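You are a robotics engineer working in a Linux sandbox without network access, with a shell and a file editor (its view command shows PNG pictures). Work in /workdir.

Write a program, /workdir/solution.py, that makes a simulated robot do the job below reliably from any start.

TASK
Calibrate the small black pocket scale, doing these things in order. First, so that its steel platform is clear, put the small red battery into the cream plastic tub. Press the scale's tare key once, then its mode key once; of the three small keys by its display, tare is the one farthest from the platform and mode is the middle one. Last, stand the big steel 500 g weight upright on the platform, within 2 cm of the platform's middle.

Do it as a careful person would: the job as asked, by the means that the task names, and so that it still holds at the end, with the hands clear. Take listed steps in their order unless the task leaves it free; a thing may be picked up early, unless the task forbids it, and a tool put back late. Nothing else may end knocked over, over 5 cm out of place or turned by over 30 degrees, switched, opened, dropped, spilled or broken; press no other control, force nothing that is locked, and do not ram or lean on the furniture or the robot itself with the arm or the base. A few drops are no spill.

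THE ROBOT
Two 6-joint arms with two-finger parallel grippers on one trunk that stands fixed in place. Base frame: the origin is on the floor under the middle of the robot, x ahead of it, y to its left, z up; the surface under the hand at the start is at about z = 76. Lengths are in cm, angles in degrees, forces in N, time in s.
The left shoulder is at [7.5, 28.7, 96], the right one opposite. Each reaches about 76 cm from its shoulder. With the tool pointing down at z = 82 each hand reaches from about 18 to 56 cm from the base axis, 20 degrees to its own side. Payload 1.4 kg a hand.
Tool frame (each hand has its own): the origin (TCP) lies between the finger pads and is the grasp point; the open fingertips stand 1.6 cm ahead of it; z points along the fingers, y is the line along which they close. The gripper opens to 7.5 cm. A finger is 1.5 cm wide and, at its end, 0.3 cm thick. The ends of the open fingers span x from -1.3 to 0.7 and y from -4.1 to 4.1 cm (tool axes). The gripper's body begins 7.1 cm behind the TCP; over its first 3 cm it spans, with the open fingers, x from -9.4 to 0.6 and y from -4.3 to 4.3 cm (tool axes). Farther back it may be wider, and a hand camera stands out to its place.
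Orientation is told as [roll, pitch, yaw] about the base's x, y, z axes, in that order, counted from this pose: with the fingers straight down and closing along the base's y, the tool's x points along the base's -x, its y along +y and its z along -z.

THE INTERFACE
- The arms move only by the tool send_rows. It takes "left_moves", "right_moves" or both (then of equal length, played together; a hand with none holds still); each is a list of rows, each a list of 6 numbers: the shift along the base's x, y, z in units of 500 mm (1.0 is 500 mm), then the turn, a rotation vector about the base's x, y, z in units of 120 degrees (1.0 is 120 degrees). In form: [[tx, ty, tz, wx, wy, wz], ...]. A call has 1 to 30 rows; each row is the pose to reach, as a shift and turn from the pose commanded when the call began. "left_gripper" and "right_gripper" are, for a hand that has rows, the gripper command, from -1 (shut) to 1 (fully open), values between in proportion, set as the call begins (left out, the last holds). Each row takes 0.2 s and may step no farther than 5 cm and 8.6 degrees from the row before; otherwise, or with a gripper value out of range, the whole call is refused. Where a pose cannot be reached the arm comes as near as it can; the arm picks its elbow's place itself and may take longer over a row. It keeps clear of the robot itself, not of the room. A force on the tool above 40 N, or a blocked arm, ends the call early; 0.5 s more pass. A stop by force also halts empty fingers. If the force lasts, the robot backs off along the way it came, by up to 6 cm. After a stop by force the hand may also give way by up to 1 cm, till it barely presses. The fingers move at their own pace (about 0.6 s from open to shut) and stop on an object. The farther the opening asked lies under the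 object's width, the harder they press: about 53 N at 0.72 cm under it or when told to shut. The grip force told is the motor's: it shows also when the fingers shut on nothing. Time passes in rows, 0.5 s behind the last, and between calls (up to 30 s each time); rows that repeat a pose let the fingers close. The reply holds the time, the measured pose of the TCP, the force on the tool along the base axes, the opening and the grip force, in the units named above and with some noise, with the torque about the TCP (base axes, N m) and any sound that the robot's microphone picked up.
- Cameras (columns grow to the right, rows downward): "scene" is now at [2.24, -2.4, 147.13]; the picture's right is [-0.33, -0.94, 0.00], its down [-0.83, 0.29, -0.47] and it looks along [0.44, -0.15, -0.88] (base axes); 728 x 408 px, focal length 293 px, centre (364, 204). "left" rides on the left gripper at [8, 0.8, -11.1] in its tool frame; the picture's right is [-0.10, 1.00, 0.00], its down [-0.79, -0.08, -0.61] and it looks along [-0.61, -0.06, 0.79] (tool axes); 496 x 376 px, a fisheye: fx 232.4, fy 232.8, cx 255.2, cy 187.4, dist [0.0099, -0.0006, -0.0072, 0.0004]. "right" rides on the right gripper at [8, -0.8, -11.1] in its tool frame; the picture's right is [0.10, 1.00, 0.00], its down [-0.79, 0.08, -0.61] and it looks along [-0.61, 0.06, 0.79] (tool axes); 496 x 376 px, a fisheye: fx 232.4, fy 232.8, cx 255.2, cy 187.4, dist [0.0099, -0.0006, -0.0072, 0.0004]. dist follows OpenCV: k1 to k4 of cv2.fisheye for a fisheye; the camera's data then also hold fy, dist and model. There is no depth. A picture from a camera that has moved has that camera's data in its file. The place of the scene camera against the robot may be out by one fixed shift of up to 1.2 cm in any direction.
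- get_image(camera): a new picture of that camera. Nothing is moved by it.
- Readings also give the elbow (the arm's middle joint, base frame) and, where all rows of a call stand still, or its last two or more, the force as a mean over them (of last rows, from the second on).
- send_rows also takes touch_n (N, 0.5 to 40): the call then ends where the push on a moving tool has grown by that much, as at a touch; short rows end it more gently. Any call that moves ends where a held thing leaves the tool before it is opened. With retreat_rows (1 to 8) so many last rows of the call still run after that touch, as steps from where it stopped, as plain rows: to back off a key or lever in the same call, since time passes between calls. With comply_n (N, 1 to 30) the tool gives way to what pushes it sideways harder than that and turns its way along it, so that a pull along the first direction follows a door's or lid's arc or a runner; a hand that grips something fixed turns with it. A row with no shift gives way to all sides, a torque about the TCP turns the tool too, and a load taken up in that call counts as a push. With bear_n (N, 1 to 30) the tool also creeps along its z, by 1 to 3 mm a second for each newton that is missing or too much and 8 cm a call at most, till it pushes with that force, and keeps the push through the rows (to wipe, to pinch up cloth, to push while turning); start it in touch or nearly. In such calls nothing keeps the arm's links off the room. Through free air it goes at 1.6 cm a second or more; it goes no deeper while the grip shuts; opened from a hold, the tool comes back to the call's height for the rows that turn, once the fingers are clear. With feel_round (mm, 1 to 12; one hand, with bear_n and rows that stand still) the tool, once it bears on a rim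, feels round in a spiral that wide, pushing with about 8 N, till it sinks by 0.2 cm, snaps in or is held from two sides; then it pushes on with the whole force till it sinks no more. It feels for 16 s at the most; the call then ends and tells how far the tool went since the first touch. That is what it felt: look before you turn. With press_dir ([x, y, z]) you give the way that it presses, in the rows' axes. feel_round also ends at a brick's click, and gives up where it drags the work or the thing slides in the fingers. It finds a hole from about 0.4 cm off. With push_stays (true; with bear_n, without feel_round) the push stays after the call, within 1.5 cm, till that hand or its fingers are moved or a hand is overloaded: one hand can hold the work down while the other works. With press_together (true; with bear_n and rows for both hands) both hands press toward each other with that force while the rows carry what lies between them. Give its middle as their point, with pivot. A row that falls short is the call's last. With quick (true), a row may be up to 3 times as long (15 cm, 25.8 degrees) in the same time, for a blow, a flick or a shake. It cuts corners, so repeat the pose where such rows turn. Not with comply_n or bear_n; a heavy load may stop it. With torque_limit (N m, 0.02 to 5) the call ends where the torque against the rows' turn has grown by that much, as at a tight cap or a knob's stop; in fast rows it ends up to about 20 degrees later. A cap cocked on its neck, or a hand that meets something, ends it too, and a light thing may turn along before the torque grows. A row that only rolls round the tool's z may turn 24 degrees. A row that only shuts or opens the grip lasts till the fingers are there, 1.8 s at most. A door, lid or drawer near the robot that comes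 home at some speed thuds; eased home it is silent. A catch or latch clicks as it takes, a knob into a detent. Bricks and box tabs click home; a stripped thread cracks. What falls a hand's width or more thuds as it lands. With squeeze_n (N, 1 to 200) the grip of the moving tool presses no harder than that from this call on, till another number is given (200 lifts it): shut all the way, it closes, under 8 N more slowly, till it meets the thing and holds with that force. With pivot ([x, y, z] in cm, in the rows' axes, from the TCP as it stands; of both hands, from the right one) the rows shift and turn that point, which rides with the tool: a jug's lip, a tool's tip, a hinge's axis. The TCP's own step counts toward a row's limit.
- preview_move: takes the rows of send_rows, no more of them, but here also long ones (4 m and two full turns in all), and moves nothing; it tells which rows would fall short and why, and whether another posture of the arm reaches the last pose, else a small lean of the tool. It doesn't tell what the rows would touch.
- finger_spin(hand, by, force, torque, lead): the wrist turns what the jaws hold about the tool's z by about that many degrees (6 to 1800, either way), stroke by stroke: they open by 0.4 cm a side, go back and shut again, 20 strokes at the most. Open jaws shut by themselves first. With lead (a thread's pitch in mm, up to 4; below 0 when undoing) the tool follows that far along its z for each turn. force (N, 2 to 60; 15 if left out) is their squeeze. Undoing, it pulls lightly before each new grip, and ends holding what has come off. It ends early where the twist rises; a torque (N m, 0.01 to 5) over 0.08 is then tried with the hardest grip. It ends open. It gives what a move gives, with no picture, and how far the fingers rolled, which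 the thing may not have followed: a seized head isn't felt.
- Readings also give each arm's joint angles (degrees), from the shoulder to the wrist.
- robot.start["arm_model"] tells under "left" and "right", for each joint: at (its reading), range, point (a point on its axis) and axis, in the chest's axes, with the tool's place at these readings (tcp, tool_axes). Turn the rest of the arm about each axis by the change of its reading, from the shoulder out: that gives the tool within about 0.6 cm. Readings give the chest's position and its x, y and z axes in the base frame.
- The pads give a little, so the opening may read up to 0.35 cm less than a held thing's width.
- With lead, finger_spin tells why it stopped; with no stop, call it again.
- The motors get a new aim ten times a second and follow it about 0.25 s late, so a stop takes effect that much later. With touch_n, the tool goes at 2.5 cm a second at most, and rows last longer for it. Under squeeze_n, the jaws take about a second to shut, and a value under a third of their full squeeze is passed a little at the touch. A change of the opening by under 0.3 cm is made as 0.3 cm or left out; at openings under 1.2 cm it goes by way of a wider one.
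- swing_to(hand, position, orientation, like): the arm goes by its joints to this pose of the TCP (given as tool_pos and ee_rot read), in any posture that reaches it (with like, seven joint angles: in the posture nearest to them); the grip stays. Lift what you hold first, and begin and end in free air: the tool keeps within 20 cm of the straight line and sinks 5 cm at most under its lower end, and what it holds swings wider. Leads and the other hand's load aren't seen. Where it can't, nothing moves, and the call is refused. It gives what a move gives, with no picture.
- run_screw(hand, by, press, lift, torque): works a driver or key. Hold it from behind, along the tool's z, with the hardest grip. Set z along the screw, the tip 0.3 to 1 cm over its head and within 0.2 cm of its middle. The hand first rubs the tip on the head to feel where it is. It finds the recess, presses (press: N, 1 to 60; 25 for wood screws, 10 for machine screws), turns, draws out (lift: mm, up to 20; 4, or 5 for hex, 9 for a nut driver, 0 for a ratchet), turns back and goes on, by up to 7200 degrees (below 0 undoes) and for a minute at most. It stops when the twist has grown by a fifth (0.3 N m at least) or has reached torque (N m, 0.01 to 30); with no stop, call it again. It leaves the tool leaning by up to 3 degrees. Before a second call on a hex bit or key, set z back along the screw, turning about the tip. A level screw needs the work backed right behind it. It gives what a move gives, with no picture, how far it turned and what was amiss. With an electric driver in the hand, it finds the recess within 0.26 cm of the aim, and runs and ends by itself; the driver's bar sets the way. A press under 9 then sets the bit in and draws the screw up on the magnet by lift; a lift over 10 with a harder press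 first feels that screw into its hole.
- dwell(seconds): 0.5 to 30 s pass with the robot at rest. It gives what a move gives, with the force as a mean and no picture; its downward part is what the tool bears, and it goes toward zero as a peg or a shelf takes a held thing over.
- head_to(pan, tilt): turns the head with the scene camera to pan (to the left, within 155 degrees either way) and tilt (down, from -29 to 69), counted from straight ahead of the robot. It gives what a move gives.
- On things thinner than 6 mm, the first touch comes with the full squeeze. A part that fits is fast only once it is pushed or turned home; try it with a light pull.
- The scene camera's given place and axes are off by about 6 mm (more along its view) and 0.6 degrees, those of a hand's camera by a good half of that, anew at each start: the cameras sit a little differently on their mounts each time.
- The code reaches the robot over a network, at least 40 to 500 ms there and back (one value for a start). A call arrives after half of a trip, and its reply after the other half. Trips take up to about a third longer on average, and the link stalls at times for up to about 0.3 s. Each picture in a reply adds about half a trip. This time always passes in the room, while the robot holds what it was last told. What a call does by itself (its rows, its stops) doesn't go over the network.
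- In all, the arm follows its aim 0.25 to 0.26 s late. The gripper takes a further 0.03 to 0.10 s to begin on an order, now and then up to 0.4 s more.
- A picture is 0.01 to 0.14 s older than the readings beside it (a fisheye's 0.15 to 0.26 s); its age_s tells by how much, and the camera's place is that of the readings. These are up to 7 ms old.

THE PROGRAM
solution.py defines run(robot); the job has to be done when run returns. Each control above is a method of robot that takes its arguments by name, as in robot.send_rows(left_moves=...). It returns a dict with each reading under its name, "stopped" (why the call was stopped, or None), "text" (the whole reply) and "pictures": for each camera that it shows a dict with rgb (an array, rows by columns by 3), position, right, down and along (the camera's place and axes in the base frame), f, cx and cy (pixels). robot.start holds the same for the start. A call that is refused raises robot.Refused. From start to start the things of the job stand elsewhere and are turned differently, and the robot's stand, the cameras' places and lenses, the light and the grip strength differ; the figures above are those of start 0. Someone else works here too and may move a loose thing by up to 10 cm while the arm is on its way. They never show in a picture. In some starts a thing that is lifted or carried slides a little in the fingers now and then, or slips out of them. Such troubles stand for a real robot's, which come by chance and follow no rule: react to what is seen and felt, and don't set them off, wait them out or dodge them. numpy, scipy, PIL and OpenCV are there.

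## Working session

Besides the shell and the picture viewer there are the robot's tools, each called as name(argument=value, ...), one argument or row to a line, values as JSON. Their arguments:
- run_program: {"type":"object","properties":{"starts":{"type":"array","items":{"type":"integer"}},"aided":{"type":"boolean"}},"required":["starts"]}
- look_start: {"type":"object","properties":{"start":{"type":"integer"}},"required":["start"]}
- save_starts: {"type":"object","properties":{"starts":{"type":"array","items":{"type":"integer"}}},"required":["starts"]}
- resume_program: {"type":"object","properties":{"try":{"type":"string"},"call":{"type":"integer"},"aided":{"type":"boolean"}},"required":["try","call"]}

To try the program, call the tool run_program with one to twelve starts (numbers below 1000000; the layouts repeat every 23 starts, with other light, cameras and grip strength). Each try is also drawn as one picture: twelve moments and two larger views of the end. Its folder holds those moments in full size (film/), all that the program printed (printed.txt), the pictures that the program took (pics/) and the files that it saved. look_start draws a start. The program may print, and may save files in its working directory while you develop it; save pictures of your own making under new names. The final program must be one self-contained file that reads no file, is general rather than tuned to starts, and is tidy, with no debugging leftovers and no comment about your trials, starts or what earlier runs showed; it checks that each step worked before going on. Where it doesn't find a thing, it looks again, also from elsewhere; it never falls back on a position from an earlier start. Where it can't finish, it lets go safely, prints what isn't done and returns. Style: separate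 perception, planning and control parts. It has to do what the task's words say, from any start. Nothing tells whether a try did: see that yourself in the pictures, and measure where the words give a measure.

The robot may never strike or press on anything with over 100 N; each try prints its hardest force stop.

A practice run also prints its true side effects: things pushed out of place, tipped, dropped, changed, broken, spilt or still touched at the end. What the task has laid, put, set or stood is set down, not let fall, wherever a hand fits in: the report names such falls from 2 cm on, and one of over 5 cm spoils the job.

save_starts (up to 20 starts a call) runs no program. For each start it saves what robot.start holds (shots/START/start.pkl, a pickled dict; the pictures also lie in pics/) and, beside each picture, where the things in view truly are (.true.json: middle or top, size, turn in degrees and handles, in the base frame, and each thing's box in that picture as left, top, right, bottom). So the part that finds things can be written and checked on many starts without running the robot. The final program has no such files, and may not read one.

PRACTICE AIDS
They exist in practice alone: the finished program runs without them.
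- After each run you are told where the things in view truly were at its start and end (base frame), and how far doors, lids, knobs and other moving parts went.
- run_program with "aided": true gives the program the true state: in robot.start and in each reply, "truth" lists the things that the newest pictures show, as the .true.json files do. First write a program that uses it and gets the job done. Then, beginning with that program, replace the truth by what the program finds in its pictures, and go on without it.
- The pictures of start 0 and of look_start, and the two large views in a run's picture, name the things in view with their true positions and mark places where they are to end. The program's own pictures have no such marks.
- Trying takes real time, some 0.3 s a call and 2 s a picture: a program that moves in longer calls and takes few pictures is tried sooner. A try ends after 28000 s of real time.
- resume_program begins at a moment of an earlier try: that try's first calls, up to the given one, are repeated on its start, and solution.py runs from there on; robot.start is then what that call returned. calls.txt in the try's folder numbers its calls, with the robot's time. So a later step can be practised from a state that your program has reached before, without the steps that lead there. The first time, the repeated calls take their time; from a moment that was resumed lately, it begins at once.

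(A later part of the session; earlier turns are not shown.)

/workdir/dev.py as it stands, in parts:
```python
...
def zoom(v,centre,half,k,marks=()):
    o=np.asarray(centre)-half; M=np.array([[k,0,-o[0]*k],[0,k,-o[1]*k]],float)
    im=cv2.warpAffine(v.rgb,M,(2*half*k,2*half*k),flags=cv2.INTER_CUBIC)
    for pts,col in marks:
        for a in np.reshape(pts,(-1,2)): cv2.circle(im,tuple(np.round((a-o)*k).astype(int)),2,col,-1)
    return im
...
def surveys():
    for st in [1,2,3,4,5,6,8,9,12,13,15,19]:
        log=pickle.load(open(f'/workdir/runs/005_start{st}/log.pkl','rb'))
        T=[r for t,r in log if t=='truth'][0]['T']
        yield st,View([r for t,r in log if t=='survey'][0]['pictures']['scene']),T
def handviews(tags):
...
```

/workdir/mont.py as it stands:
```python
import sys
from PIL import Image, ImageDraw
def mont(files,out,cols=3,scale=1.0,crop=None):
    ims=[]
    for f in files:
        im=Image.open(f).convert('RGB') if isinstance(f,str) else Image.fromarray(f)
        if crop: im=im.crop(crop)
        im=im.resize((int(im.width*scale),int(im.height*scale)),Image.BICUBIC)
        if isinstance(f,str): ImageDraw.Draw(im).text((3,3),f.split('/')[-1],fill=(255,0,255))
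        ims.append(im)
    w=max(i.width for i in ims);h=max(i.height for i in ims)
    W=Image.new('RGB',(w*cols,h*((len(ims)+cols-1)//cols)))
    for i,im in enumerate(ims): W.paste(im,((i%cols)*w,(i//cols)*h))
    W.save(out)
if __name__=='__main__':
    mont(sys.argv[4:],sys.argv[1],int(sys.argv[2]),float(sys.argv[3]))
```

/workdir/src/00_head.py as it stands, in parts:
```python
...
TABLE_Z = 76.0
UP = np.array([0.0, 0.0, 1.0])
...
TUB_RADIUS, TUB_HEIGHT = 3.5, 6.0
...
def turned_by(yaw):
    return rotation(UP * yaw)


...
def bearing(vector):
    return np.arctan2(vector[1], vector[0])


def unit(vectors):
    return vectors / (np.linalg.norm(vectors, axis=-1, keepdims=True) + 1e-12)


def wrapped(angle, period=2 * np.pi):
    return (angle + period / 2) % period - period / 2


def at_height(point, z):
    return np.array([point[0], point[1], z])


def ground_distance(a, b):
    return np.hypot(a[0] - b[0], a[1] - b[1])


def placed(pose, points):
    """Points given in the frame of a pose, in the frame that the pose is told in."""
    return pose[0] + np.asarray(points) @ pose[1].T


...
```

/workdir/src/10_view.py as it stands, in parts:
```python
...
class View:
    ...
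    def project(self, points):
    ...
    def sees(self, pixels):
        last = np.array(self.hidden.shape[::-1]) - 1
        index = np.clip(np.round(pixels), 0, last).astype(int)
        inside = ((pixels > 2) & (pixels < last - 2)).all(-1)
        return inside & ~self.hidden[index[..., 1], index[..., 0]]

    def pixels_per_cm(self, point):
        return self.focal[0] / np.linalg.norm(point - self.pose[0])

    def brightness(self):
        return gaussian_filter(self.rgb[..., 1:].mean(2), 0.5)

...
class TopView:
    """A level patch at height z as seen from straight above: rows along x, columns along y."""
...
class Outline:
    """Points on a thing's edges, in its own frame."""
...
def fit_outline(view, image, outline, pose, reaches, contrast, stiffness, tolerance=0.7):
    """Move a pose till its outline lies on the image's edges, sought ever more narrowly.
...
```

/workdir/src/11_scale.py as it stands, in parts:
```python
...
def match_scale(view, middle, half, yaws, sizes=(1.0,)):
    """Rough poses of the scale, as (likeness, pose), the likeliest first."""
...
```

View /workdir/v/a.png

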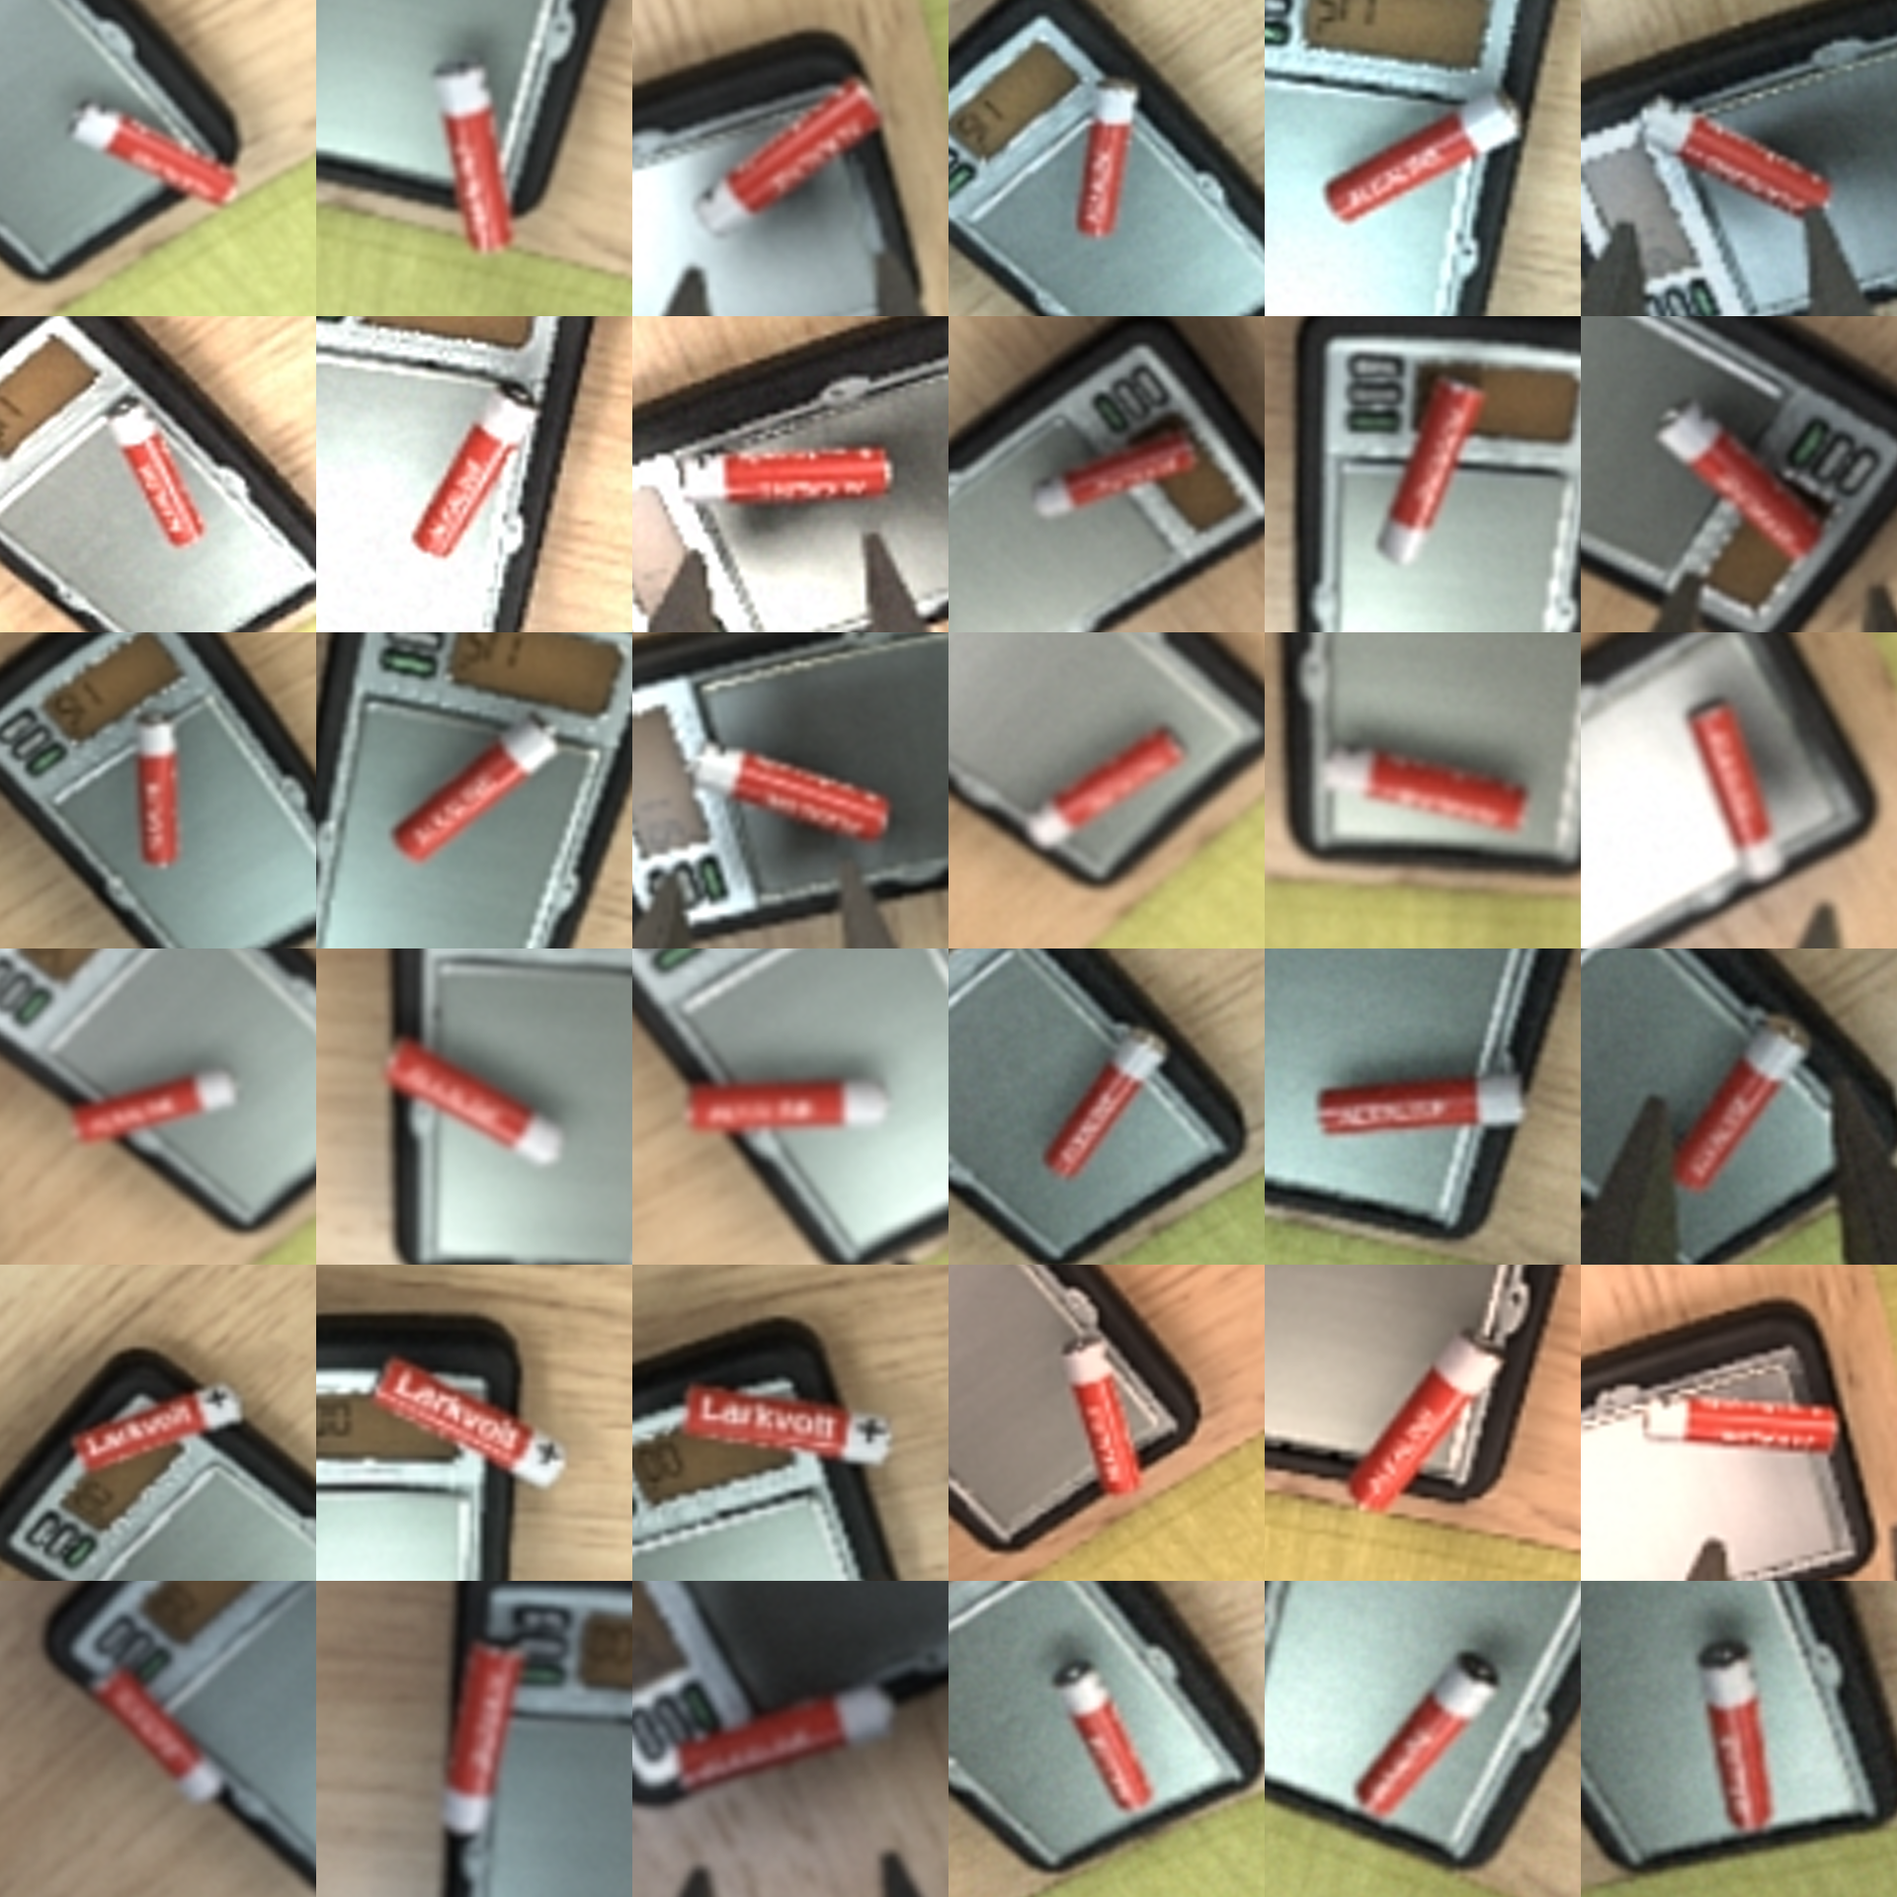

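```bash
cd /workdir; cat > t16.py <<'E'
from dev import *
ims=[]
for st,v,T in surveys():
    sc=T['pocket scale']; exp=(np.array(sc['centre'][:2]+[76.]),turned_by(np.radians(sc['yaw']+90)))
    for c in (T['spent battery tub']['centre'],T['calibration weight']['centre'],placed(exp,[11,26,0])):
        t=TopView(v,c,7,82,11); ims.append(t.rgb[::-1,::-1].astype(np.uint8))
mont(ims,'v/c.png',9,1)
E
python3 t16.py && echo ok
```

```text
ok
```

View /workdir/v/c.png

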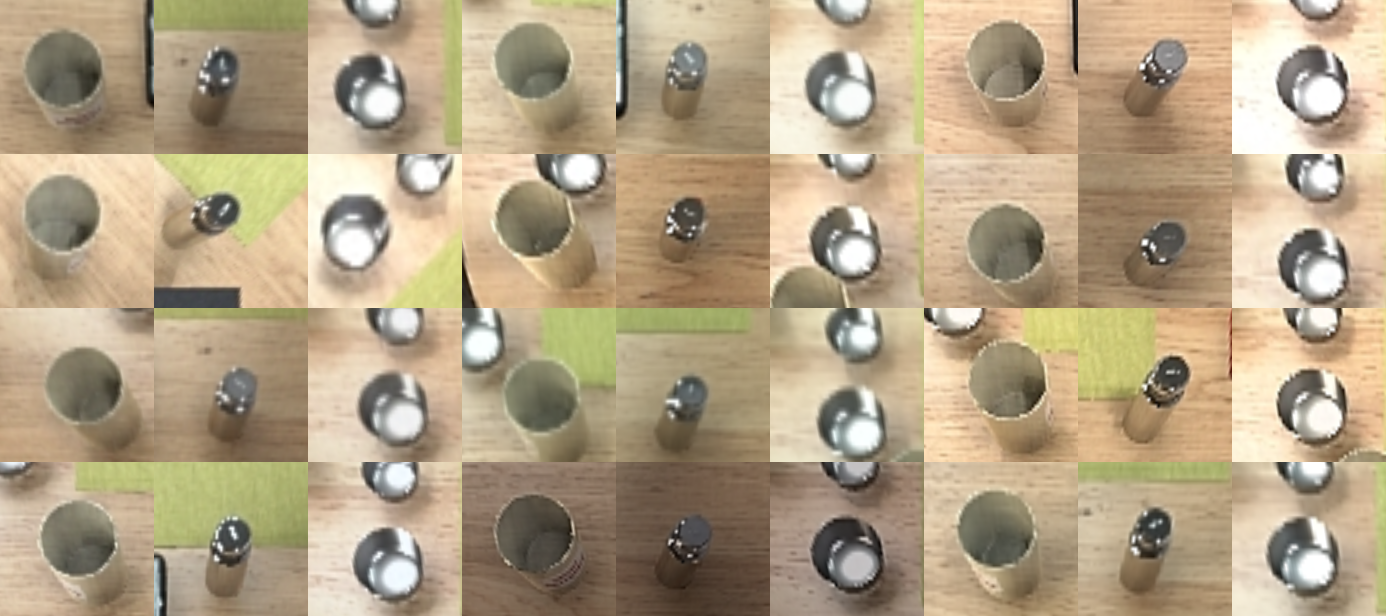

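```bash
cd /workdir; cat > t17.py <<'E'
from dev import *
def col(v,p,r):
    a=np.linspace(0,6.28,12); P=np.array(p)+np.vstack([np.c_[np.cos(a),np.sin(a),0*a]*r*k for k in(.3,.65,1)])
    uv=np.round(v.project(P)).astype(int); l=np.log(v.rgb[uv[:,1].clip(0,v.rgb.shape[0]-1),uv[:,0].clip(0,v.rgb.shape[1]-1)]+8.)
    return np.median(np.c_[l.mean(1),l[:,0]-l[:,2],l[:,0]-l[:,1]],0)
for st,v,T in surveys():
    sc=T['pocket scale']; exp=(np.array(sc['centre'][:2]+[76.]),turned_by(np.radians(sc['yaw']+90)))
    wood=col(v,placed(exp,[-12,0,0]),5)
    t=TopView(v,exp[0],35,76,1); l=np.log(t.rgb+8); 
    print(st,'wood',wood,'med',np.median(l[...,0]-l[...,2]).round(2),'tub',col(v,np.array(T['spent battery tub']['centre'])+[0,0,3],2.5)-wood,'w',col(v,np.array(T['calibration weight']['centre'])+[0,0,3],1)-wood,'dish',col(v,placed(exp,[12,27.5,2]),2.2)-wood,'mat',col(v,placed(exp,[20,0,0]),5)-wood,'bat',col(v,[t for t in [T['battery']]][0]['centre'],.3)-wood)
E
python3 t17.py
```

```text
1 wood [5.02 0.37 0.14] med 0.37 tub [-0.42 -0.18 -0.12] w [-0.37 -0.38 -0.14] dish [ 0.45 -0.38 -0.15] mat [ 0.1   0.05 -0.17] bat [ 0.21 -0.41 -0.19]
2 wood [5.19 0.34 0.12] med 0.37 tub [-0.46 -0.17 -0.12] w [-0.34 -0.26 -0.11] dish [ 0.27 -0.34 -0.13] mat [ 0.06  0.06 -0.17] bat [-0.42 -0.49 -0.29]
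3 wood [5.22 0.4  0.18] med 0.4 tub [-0.3  -0.14 -0.1 ] w [-1.03 -0.15 -0.03] dish [ 0.23 -0.39 -0.18] mat [ 0.13  0.04 -0.17] bat [ 0.35 -0.4  -0.18]
4 wood [5.16 0.35 0.15] med 0.3 tub [-0.31 -0.18 -0.11] w [ 0.07 -0.02 -0.16] dish [ 0.21 -0.33 -0.14] mat [ 0.12  0.05 -0.16] bat [ 0.19 -0.41 -0.22]
5 wood [5.12 0.45 0.18] med 0.46 tub [-0.44 -0.18 -0.12] w [-0.7  -0.28 -0.1 ] dish [ 0.42 -0.45 -0.18] mat [ 0.06  0.04 -0.18] bat [-0.17 -0.48 -0.24]
6 wood [5.15 0.36 0.15] med 0.39 tub [-0.3  -0.14 -0.1 ] w [-0.55 -0.22 -0.09] dish [-0.61 -0.35 -0.15] mat [ 0.08  0.07 -0.16] bat [ 0.04 -0.17  0.01]
8 wood [5.07 0.38 0.15] med 0.4 tub [-0.34 -0.16 -0.11] w [-0.28 -0.39 -0.16] dish [-0.07 -0.37 -0.15] mat [ 0.09  0.07 -0.16] bat [-0.57  0.27  0.43]
9 wood [5.09 0.36 0.1 ] med 0.39 tub [-0.31 -0.14 -0.09] w [-0.43 -0.29 -0.13] dish [-0.33 -0.36 -0.15] mat [ 0.05  0.05 -0.17] bat [ 0.17 -0.33 -0.12]
12 wood [5.16 0.46 0.19] med 0.48 tub [-0.29 -0.16 -0.12] w [-0.64 -0.24 -0.13] dish [ 0.06 -0.39 -0.17] mat [ 0.09  0.05 -0.17] bat [-1.42  0.24  0.5 ]
13 wood [5.16 0.32 0.13] med 0.35 tub [-0.45 -0.15 -0.11] w [-0.75 -0.37 -0.18] dish [-0.12 -0.37 -0.16] mat [ 0.03  0.06 -0.17] bat [-0.19  0.12  0.31]
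15 wood [4.76 0.4  0.19] med 0.4 tub [-0.39 -0.22 -0.12] w [-0.32 -0.43 -0.18] dish [ 0.22 -0.41 -0.18] mat [ 0.06  0.03 -0.19] bat [-0.6   0.34  0.49]
19 wood [5.15 0.38 0.14] med 0.39 tub [-0.6  -0.22 -0.14] w [-0.9  -0.38 -0.16] dish [ 0.42 -0.38 -0.14] mat [ 0.02  0.02 -0.19] bat [-0.32 -0.35 -0.13]
```

```bash
cd /workdir; cat > src/12_things.py <<'E'
def ground_grid(middle, half, step):
    steps = np.arange(-half, half + step / 2, step)
    x, y = np.meshgrid(middle[0] + steps, middle[1] + steps, indexing="ij")
    return np.dstack([x, y, np.full_like(x, TABLE_Z)])


def best_places(places, likeness, least):
    """The local maxima of a likeness that reach least, the likeliest first."""
    tops = (likeness == maximum_filter(likeness, 9)) & (likeness >= least)
    return list(places[tops][np.argsort(-likeness[tops])])


def greyness(view, middle):
    """0 where a picture is as warm as the wooden top round middle, 1 where it is grey as steel."""
    logs = np.log(view.rgb + 8.0)
    warmth = gaussian_filter(logs[..., 0] - logs[..., 2], 0.6)
    values, seen = view.sample(warmth, ground_grid(middle, 16, 1.0))
    wood = np.percentile(values[seen], 60) if seen.any() else np.median(warmth)
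    return np.clip((wood - warmth) / 0.38, 0, 1)


def arc(radius, z, first, last, count):
    angles = np.radians(np.linspace(first, last, count))
    return np.c_[radius * np.cos(angles), radius * np.sin(angles), np.full(count, z)]


def facing(view, places, points):
    """Points round each place, in a frame whose x points from there towards the camera."""
    towards = unit((view.pose[0] - places) * [1, 1, 0])[..., None, :]
    return (places[..., None, :] + points[:, :1] * towards + points[:, 1:2] * np.cross(UP, towards)
            + points[:, 2:] * UP)


def seen_mean(values, seen):
    """The mean of what is in view; where most is hidden, it counts for less."""
    return (values * seen).sum(-1) / np.maximum(seen.sum(-1), 0.7 * seen.shape[-1])


def round_outline(points, outward, room):
    radial = unit(points * [1, 1, 0])
    return Outline(points, np.cross(UP, radial), radial * np.reshape(outward, (-1, 1)), room)


def match_tub(view, middle, half):
    """Places that look like the tub: a rim round a darker inside, neither warm nor grey."""
    places, circle = ground_grid(middle, half, 0.5), arc(1.0, 0.0, 0, 340, 18)
    logs = np.log(view.brightness() + 8)

    def ring(image, radius):
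        return view.sample(image, places[..., None, :] + radius * circle + TUB_HEIGHT * UP)

    (core, _), (inside, seen), (rim, _), (outside, _) = (ring(logs, r) for r in (1.6, 2.9, 3.5, 4.0))
    edge = seen_mean(np.tanh((np.maximum(rim, outside) - inside) / 0.12), seen)
    hollow = seen_mean(np.tanh((outside - core) / 0.15), seen)
    grey = seen_mean(*ring(greyness(view, middle), 2.2))
    likeness = (edge + hollow) / 2 - 2 * np.maximum(abs(grey - 0.45) - 0.15, 0)
    return places, likeness


def find_tub(view, expected, half=14):
    """The place of the tub's foot in a hand's picture, or None."""
    points = np.vstack([arc(radius, TUB_HEIGHT, 0, 354, 60) for radius in (3.42, 3.54)])
    outline = round_outline(points, np.repeat([1, -1], 60), np.repeat([1.0, 0.2], 60))
    fits = []
    for place in best_places(*match_tub(view, expected, half), 0.5)[:2]:
        fits.append(fit_outline(view, view.brightness(), outline, (place, np.eye(3)), (0.7, 0.4, 0.2, 0.15), 3,
                          [0.02, 0.02, 1.0] + [1e4] * 3, tolerance=1.0))
    return fits


def match_weight(view, middle, half):
    """Places that look like the weight: a grey knob and shoulder on a wall that mirrors the top."""
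    places, grey = ground_grid(middle, half, 0.5), greyness(view, middle)
    steel = np.vstack([arc(0.5, 6.6, 0, 270, 4), arc(1.2, 6.5, 0, 320, 9), arc(1.6, 4.9, -75, 75, 7)])
    beside = np.vstack([arc(2.4, 6.3, 100, 260, 9), arc(2.6, 4.2, -100, 100, 11)])
    inner, (outer, seen) = (view.sample(grey, facing(view, places, points)) for points in (steel, beside))
    return places, seen_mean(*inner) - seen_mean(outer, seen) - 0.5 * (1 - seen.mean(-1))


def find_weight(view, expected, half=14):
    """The place of the standing weight's foot in a hand's picture, or None."""
    points = np.vstack([arc(1.9, 4.6, -95, 95, 24), arc(1.65, 6.35, 100, 260, 20)])
    outline = round_outline(points, -np.ones(len(points)), np.ones(len(points)))
    fits = []
    for place in best_places(*match_weight(view, expected, half), 0.3)[:2]:
        pose = place, turned_by(bearing(view.pose[0] - place))
        fits.append(fit_outline(view, greyness(view, expected), outline, pose, (0.6, 0.35, 0.2), 0.12,
                          [0.02, 0.02, 2.0] + [1e4] * 3, tolerance=1.2))
    return fits


E
python3 - <<'E'
s=open('/workdir/src/10_view.py').read()
s=s.replace('''    def pixels_per_cm(''','''    def sample(self, image, points):
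        """An image's values at points in the room, and which of these are in view."""
        pixels = self.project(points)
        values = map_coordinates(image, [pixels[..., 1], pixels[..., 0]], order=1, mode="nearest")
        return values, self.sees(pixels)

    def pixels_per_cm(''')
open('/workdir/src/10_view.py','w').write(s)
E
cat > t18.py <<'E'
from dev import *
for st,v,T in surveys():
    t0=time.time(); m=match_scale(v,np.array([42,0,76.]),45,np.radians(np.arange(0,360,7.5))); t1=time.time()
    sc=T['pocket scale']; s=m[0][1]
    other=[x for x in m if ground_distance(x[1][0],s[0])>3 ]; flip=[x for x in m if x[1][1][:,0]@s[1][:,0]<-.9]
    print(st,'scale',round(m[0][0],2),(s[0]-sc['centre'])[:2],round(np.degrees(wrapped(bearing(s[1][:,0])-np.radians(sc['yaw']+90)))),'flip',round(flip[0][0],2),'other',other and round(other[0][0],2),'t',round(t1-t0,1))
    for f,n in ((match_tub,'spent battery tub'),(match_weight,'calibration weight')):
        t0=time.time(); P,L=f(v,s[0],50); b=best_places(P,L,0.1)[:4]
        print('    ',n[:5],round(time.time()-t0,1),[((p-T[n]['centre'])[:2].round(1).tolist(),L[(P==p).all(-1)][0].round(2).item()) for p in b])
E
python3 t18.py
```

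```text
1 scale 0.75 [0.71 1.07] 0 flip 0.66 other 0.42 t 1.5
     spent 0.9 [([1.0, 1.2], 0.99), ([56.0, 18.2], 0.83), ([-3.5, -9.8], 0.76), ([11.0, 14.2], 0.68)]
     calib 0.4 [([30.2, 22.5], 0.65), ([30.7, 28.5], 0.61), ([1.2, 1.0], 0.6), ([-3.3, -28.5], 0.54)]
2 scale 0.76 [1.14 0.5 ] 0 flip 0.67 other 0.38 t 1.4
     spent 0.9 [([1.7, 0.8], 0.99), ([-6.8, -18.7], 0.88), ([52.2, 9.3], 0.84), ([-3.3, -27.7], 0.68)]
     calib 0.4 [([36.4, 51.1], 0.66), ([34.9, 17.6], 0.65), ([35.9, 23.6], 0.62), ([-2.1, 52.1], 0.52)]
3 scale 0.88 [ 1.43 -0.64] 0 flip 0.76 other 0.44 t 1.4
     spent 0.8 [([1.8, -0.7], 0.94), ([-0.2, -10.2], 0.84), ([26.3, 15.3], 0.76), ([-2.2, -52.2], 0.71)]
     calib 0.4 [([37.5, 67.1], 0.79), ([1.5, -0.9], 0.7), ([36.5, 33.1], 0.64), ([37.0, 39.1], 0.62)]
4 scale 0.69 [1.63 1.41] 0 flip 0.61 other 0.38 t 0.9
     spent 0.6 [([1.8, 1.0], 0.96), ([-13.2, -11.0], 0.85), ([-10.2, -48.5], 0.83), ([23.3, -11.0], 0.77)]
     calib 0.3 [([8.4, -15.8], 0.69), ([38.9, 2.7], 0.64), ([43.4, 6.2], 0.62), ([1.9, 0.7], 0.59)]
5 scale 0.86 [1.29 0.36] 0 flip 0.75 other 0.4 t 1.0
     spent 0.6 [([0.6, 0.4], 0.92), ([47.1, -0.6], 0.84), ([-7.9, 20.4], 0.76), ([-11.4, -28.6], 0.73)]
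     calib 0.3 [([41.2, 26.2], 0.6), ([1.7, 0.2], 0.58), ([42.2, 32.2], 0.56), ([12.7, 19.2], 0.56)]
6 scale 0.87 [-1.   -0.64] 0 flip 0.84 other 0.44 t 1.0
     spent 0.5 [([-0.7, -0.5], 0.98), ([-4.2, -23.0], 0.89), ([54.3, 5.5], 0.81), ([21.3, 2.5], 0.76)]
     calib 0.3 [([38.7, 65.8], 0.8), ([38.7, 32.3], 0.68), ([-0.8, -1.2], 0.65), ([39.2, 38.3], 0.63)]
8 scale 0.74 [-0.43 -0.64] 0 flip 0.65 other 0.4 t 1.0
     spent 0.7 [([0.4, -0.9], 0.99), ([-8.1, -30.4], 0.87), ([50.9, -2.9], 0.79), ([17.9, -5.4], 0.76)]
     calib 0.4 [([32.3, 53.2], 0.78), ([-0.2, -0.8], 0.67), ([31.8, 19.7], 0.65), ([32.8, 26.2], 0.63)]
9 scale 0.69 [-1.14 -0.07] 0 flip 0.64 other 0.41 t 1.2
     spent 0.6 [([-0.9, -0.4], 0.93), ([43.6, 7.6], 0.86), ([-12.9, -18.9], 0.83), ([-4.4, -1.4], 0.7)]
     calib 0.3 [([-0.9, 0.2], 0.63), ([30.1, 25.2], 0.61), ([30.6, 30.7], 0.6), ([-7.4, -24.3], 0.56)]
12 scale 0.89 [ 0.29 -1.07] 0 flip 0.77 other 0.44 t 1.1
     spent 0.5 [([-10.3, -22.3], 0.9), ([0.2, -0.8], 0.86), ([49.2, 6.7], 0.84), ([15.7, 3.7], 0.8)]
     calib 0.3 [([25.8, 64.1], 0.84), ([25.3, 37.6], 0.63), ([24.8, 31.1], 0.62), ([11.3, -21.4], 0.55)]
13 scale 0.82 [-0.14 -0.07] 0 flip 0.72 other 0.44 t 1.2
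     spent 0.6 [([0.3, -0.1], 0.99), ([-8.7, -19.1], 0.89), ([48.8, 8.4], 0.84), ([-25.2, -62.6], 0.69)]
     calib 0.3 [([25.1, 50.5], 0.73), ([24.6, 17.0], 0.66), ([25.1, 23.5], 0.64), ([0.1, 0.0], 0.61)]
15 scale 0.93 [0.43 0.07] 0 flip 0.81 other 0.46 t 1.3
     spent 0.8 [([0.1, 0.4], 0.92), ([59.1, 8.9], 0.84), ([0.1, -19.1], 0.79), ([-18.4, -66.6], 0.77)]
     calib 0.4 [([0.5, -0.3], 0.71), ([33.5, 32.7], 0.61), ([34.5, 39.2], 0.6), ([14.5, -11.3], 0.55)]
19 scale 0.83 [0.71 0.21] 0 flip 0.77 other 0.44 t 1.5
     spent 0.6 [([0.7, 0.4], 0.99), ([56.7, 11.9], 0.84), ([-2.3, -16.1], 0.81), ([24.2, 9.4], 0.75)]
     calib 0.3 [([31.9, 24.2], 0.59), ([32.4, 30.2], 0.56), ([17.4, -27.8], 0.54), ([-9.6, 59.7], 0.52)]
```

```bash
cd /workdir; python3 - <<'E'
s=open('/workdir/src/12_things.py').read()
s=s.replace('''    return places, seen_mean(*inner) - seen_mean(outer, seen) - 0.5 * (1 - seen.mean(-1))
''','''    top = seen_mean(*inner) - seen_mean(outer, seen) - 0.5 * (1 - seen.mean(-1))
    logs, wall = np.log(view.brightness() + 8), np.array([[1.9, 0.0, z] for z in (1.0, 2.0, 3.0)])
    left, centre, right = (view.sample(logs, facing(view, places, wall + [0, y, 0]))[0]
                           for y in (3.0, 0.0, -3.0))
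    shade = np.tanh((np.minimum(left, right) - centre) / 0.15).mean(-1)
    return places, top + 0.2 * shade
''')
open('/workdir/src/12_things.py','w').write(s)
E
cat > t18.py <<'E'
from dev import *
for st,v,T in surveys():
    sc=T['pocket scale']
    for f,n in ((match_weight,'calibration weight'),):
        t0=time.time(); P,L=f(v,np.array(sc['centre']),50); b=best_places(P,L,0.1)[:4]
        print(st,[((p-T[n]['centre'])[:2].round(1).tolist(),L[(P==p).all(-1)][0].round(2).item()) for p in b])
ims={'tub':[],'weight':[]}
for st,tag,h,v,T,p,exp in handviews(('tub','weight')):
    n,m,f={'tub':('spent battery tub',match_tub,find_tub),'weight':('calibration weight',match_weight,find_weight)}[tag]
    c=at_height(T[n]['centre'],76); t0=time.time(); fits=f(v,c); t1=time.time()-t0
    P,L=m(v,c,14); b=best_places(P,L,0.1)[:2]
    print(st,tag,'L',[L[(P==p).all(-1)][0].round(2).item() for p in b],[((x.pose[0]-c).round(1).tolist(),round(float(x.score),2)) for x in fits])
    if fits:
        pts=arc(3.48,6,0,354,40) if tag=='tub' else np.vstack([arc(1.9,4.6,-95,95,12),arc(1.65,6.35,100,260,10),arc(1.9,0,-90,90,12)])
        if tag=='tub': pts=np.vstack([pts,arc(2.8,0,0,354,30)])
        ims[tag].append(zoom(v,v.project(fits[0].pose[0]+[0,0,4]),(60 if tag=='tub' else 45),(3 if tag=='tub' else 4),[(v.project(placed(fits[0].pose,pts)),(255,0,255))]))
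mont(ims['tub'][::2],'v/a.png',6,.75); mont(ims['weight'][::2],'v/b.png',6,.75)
E
python3 t18.py
```

```text
1 [([1.0, 0.9], 0.82), ([-2.5, 58.9], 0.73), ([-2.5, -29.1], 0.71), ([31.0, 56.4], 0.69)]
2 [([36.3, 51.1], 0.83), ([1.3, 0.1], 0.69), ([-1.7, 52.6], 0.68), ([-2.2, -32.9], 0.65)]
3 [([37.6, 66.7], 0.98), ([1.6, -1.3], 0.86), ([-2.4, 68.7], 0.72), ([-2.4, -19.3], 0.72)]
4 [([1.8, 1.3], 0.74), ([19.8, 2.8], 0.72), ([8.8, -15.7], 0.72), ([39.8, -12.7], 0.64)]
5 [([41.9, 59.8], 0.74), ([1.4, 0.3], 0.73), ([10.4, 56.8], 0.67), ([7.9, -29.7], 0.57)]
6 [([38.7, 65.9], 1.01), ([-0.8, -1.1], 0.78), ([6.2, -20.1], 0.71), ([4.7, 67.4], 0.69)]
8 [([32.2, 53.3], 0.96), ([-0.3, -0.7], 0.82), ([-2.3, -31.7], 0.72), ([-0.8, 54.8], 0.68)]
9 [([-0.8, 0.3], 0.8), ([-6.8, -24.7], 0.71), ([-7.3, 59.3], 0.65), ([16.2, -25.2], 0.61)]
12 [([26.0, 64.2], 1.0), ([-15.0, 71.2], 0.72), ([-13.0, -16.3], 0.7), ([4.0, 49.2], 0.67)]
13 [([24.7, 50.1], 0.93), ([0.2, -0.4], 0.82), ([-7.8, 52.6], 0.69), ([24.7, 17.1], 0.68)]
15 [([0.6, -0.4], 0.82), ([33.6, 32.6], 0.67), ([0.1, 63.6], 0.66), ([13.1, 50.6], 0.62)]
19 [([-9.8, 60.0], 0.68), ([0.7, 0.0], 0.67), ([-10.8, -27.5], 0.62), ([-35.8, -28.0], 0.6)]
1 tub L [0.78, 0.7] [([-0.3, 0.0, 0.0], 0.97), ([10.2, 13.1, 1.4], 0.22)]
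1 tub L [0.8, 0.76] [([-2.4, -7.2, -1.1], 0.21), ([-0.4, 1.2, -0.1], 0.22)]
1 tub L [0.89, 0.6] [([-0.4, -0.1, 0.0], 0.89), ([-2.7, -6.9, -0.7], 0.29)]
1 weight L [0.89, 0.5] [([1.2, 0.3, -0.8], 0.89), ([-3.7, 9.6, 0.1], 0.34)]
1 weight L [0.94, 0.54] [([1.3, 0.3, -0.8], 0.84), ([-4.3, 8.5, 0.8], 0.39)]
1 weight L [0.93, 0.64] [([1.3, 0.5, -0.7], 0.91), ([-4.9, 7.6, 0.5], 0.39)]
2 tub L [0.94, 0.68] [([-1.3, 0.9, 0.0], 0.92), ([-5.5, -13.8, -1.4], 0.38)]
2 tub L [0.88, 0.67] [([-1.2, 0.8, -0.1], 0.88), ([-5.7, -10.4, -0.2], 0.24)]
2 tub L [0.96, 0.67] [([-1.3, 1.0, -0.1], 0.94), ([11.7, 8.3, -0.2], 0.26)]
2 weight L [0.82, 0.62] [([-0.9, 0.7, -0.8], 0.95), ([4.1, 5.9, 0.0], 0.34)]
2 weight L [0.65, 0.43] [([-0.8, 0.7, -0.7], 0.84), ([-2.7, 5.8, 0.1], 0.39)]
2 weight L [0.63, 0.28] [([-1.0, 0.9, -0.6], 0.66)]
3 tub L [0.6, 0.54] [([-2.1, 1.5, 0.7], 0.31), ([6.5, -7.5, -0.6], 0.39)]
3 tub L [0.69, 0.62] [([-0.4, 0.4, 0.1], 0.92), ([0.6, -7.4, -1.1], 0.35)]
3 tub L [0.7, 0.62] [([0.4, -6.8, -0.0], 0.33), ([-0.5, 0.6, 0.1], 0.96)]
3 weight L [0.87, 0.37] [([1.1, -0.5, -0.8], 0.8), ([6.5, 0.5, 0.0], 0.0)]
3 weight L [0.81, 0.42] [([1.5, -0.3, -1.0], 0.91), ([9.3, -11.1, 0.0], 0.3)]
3 weight L [0.79, 0.28] [([1.5, -0.4, -0.9], 1.0)]
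4 tub L [0.99, 0.64] [([-0.8, 1.3, 0.3], 0.99), ([13.3, -3.4, -0.0], 0.25)]
4 tub L [0.96, 0.64] [([-0.8, 1.1, 0.0], 0.9), ([11.5, -3.6, -0.8], 0.26)]
4 tub L [0.99, 0.72] [([-0.8, 1.2, 0.4], 0.94), ([13.0, -3.6, 0.9], 0.32)]
4 weight L [0.98, 0.66] [([0.6, 0.7, -0.6], 0.98), ([-4.4, -14.0, -0.0], 0.3)]
4 weight L [0.9, 0.74] [([0.6, 0.4, -0.3], 1.0), ([-5.7, -12.6, 0.2], 0.45)]
4 weight L [0.98, 0.66] [([0.7, 0.5, -0.4], 1.0), ([-6.1, -11.9, -0.1], 0.45)]
5 tub L [0.91, 0.5] [([0.0, 0.1, -0.1], 0.92), ([8.5, -1.9, -0.5], 0.23)]
5 tub L [0.79, 0.52] [([0.1, 0.0, -0.2], 0.8), ([13.3, -11.9, 0.9], 0.33)]
5 tub L [0.95, 0.61] [([-0.0, -0.2, -0.0], 0.88), ([8.3, -2.0, -0.0], 0.21)]
5 weight L [0.9, 0.58] [([1.3, -0.7, -0.7], 0.77), ([-9.6, -0.3, -0.1], 0.3)]
5 weight L [0.89, 0.33] [([1.5, -0.5, -0.9], 0.84), ([5.5, 3.5, 0.0], 0.0)]
5 weight L [0.77, 0.35] [([1.5, -0.4, -0.9], 0.84), ([-10.5, 14.0, 0.0], 0.0)]
6 tub L [0.91, 0.63] [([-2.3, 1.8, -0.0], 0.88), ([12.4, 6.9, 0.5], 0.15)]
6 tub L [0.96, 0.69] [([-2.2, 1.7, -0.1], 0.86), ([13.2, 5.7, 0.0], 0.37)]
6 tub L [0.95, 0.71] [([-2.3, 1.8, 0.0], 0.86), ([9.7, 6.5, -0.7], 0.27)]
6 weight L [0.99, 0.38] [([0.3, 0.6, -0.8], 0.93), ([-10.5, 4.0, 0.0], 0.0)]
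6 weight L [0.81, 0.19] [([0.7, 0.5, -0.9], 1.0)]
6 weight L [0.76, 0.26] [([0.6, 0.6, -0.7], 1.0)]
8 tub L [0.98, 0.64] [([-0.9, 1.0, 0.2], 0.91), ([7.0, -1.1, 0.2], 0.24)]
8 tub L [0.83, 0.39] [([-0.6, 0.8, -0.0], 0.83)]
8 tub L [0.99, 0.63] [([-0.9, 0.9, 0.2], 0.94), ([11.0, 1.0, 0.1], 0.23)]
8 weight L [0.87, 0.6] [([2.1, 0.2, -0.8], 0.84), ([5.9, 8.8, 0.2], 0.44)]
8 weight L [0.78, 0.54] [([2.5, 0.4, -0.8], 0.86), ([-1.7, 7.8, 0.8], 0.34)]
8 weight L [0.85, 0.59] [([2.5, 0.6, -0.9], 0.91), ([-2.4, 7.1, 0.5], 0.48)]
9 tub L [0.85, 0.68] [([-2.3, 1.1, -1.2], 0.98), ([-4.9, -11.3, 0.0], 0.28)]
9 tub L [0.72, 0.61] [([-5.5, -10.5, -0.4], 0.32), ([-2.3, 1.1, -1.3], 0.88)]
9 tub L [0.84, 0.76] [([-4.4, 1.4, -0.2], 0.34), ([1.7, 7.6, 0.1], 0.33)]
9 weight L [0.88, 0.52] [([0.5, 0.1, -0.8], 0.86), ([0.3, 13.7, 0.3], 0.39)]
9 weight L [0.76, 0.61] [([0.8, 0.1, -0.9], 1.0), ([-3.0, 11.5, 0.3], 0.5)]
9 weight L [0.84, 0.62] [([0.9, 0.3, -0.7], 0.98), ([-3.2, 11.8, -0.3], 0.59)]
12 tub L [0.89, 0.73] [([-0.1, 1.1, 0.1], 0.99), ([15.2, 7.7, -1.4], 0.35)]
12 tub L [0.87, 0.6] [([-0.0, 1.0, 0.1], 0.94), ([8.3, 8.3, -0.3], 0.23)]
12 tub L [0.94, 0.82] [([-0.1, 1.1, 0.1], 1.0), ([15.0, 7.2, -0.8], 0.36)]
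12 weight L [0.89, 0.65] [([-1.4, -0.1, -0.8], 0.75), ([3.2, -10.1, 0.1], 0.32)]
12 weight L [0.91, 0.57] [([-1.1, -0.1, -1.0], 0.98), ([0.1, -9.5, 0.5], 0.39)]
12 weight L [0.82, 0.55] [([-1.1, -0.1, -1.1], 0.91), ([-0.7, -9.3, 0.4], 0.39)]
13 tub L [0.96, 0.71] [([-1.6, 0.3, -0.1], 0.99), ([6.2, 6.7, 0.2], 0.27)]
13 tub L [0.9, 0.69] [([-1.6, 0.3, -0.1], 0.92), ([3.3, 5.9, 0.6], 0.39)]
13 tub L [0.91, 0.66] [([-1.7, 0.1, -0.1], 0.95), ([-7.5, -12.3, 0.1], 0.26)]
13 weight L [0.95, 0.48] [([-1.5, 1.2, -0.8], 0.84), ([-8.0, 6.9, 0.1], 0.23)]
13 weight L [0.61, 0.48] [([-5.6, -1.2, -0.2], 0.3), ([-12.7, 3.1, 0.7], 0.34)]
13 weight L [0.79, 0.54] [([-2.5, 1.0, -1.2], 0.84), ([-10.0, 4.1, 0.8], 0.41)]
15 tub L [0.8, 0.65] [([0.3, 0.5, 0.1], 0.86), ([13.1, 8.1, 0.6], 0.2)]
15 tub L [0.71, 0.69] [([-0.6, 0.1, -0.2], 0.18), ([9.5, 2.6, -0.9], 0.22)]
15 tub L [0.82, 0.67] [([0.0, 0.6, 0.2], 0.65), ([9.9, 3.3, 1.7], 0.29)]
15 weight L [0.88, 0.5] [([-0.8, -0.2, -0.9], 0.77), ([9.4, -11.2, 0.1], 0.36)]
15 weight L [0.78, 0.39] [([-0.8, 0.3, -1.1], 0.89), ([5.9, -10.0, 0.0], 0.25)]
15 weight L [0.71, 0.4] [([-0.7, 0.0, -1.0], 0.98), ([-5.5, 14.0, 0.0], 0.0)]
19 tub L [0.97, 0.63] [([-0.5, 0.3, -0.0], 0.87), ([-2.1, -13.4, -1.7], 0.37)]
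19 tub L [0.9, 0.7] [([-0.4, 0.2, -0.1], 0.87), ([-2.0, -9.6, -0.7], 0.29)]
19 tub L [0.97, 0.68] [([-0.8, 0.3, -0.2], 0.89), ([-1.8, -11.6, -1.0], 0.28)]
19 weight L [0.86, 0.56] [([1.3, -0.9, -0.7], 0.91), ([-2.4, 10.7, -0.0], 0.39)]
19 weight L [0.81, 0.59] [([1.5, -0.8, -0.8], 0.86), ([-3.3, 9.5, 0.8], 0.41)]
19 weight L [0.91, 0.6] [([1.5, -0.7, -0.7], 0.98), ([-3.7, 9.3, 0.3], 0.34)]
```

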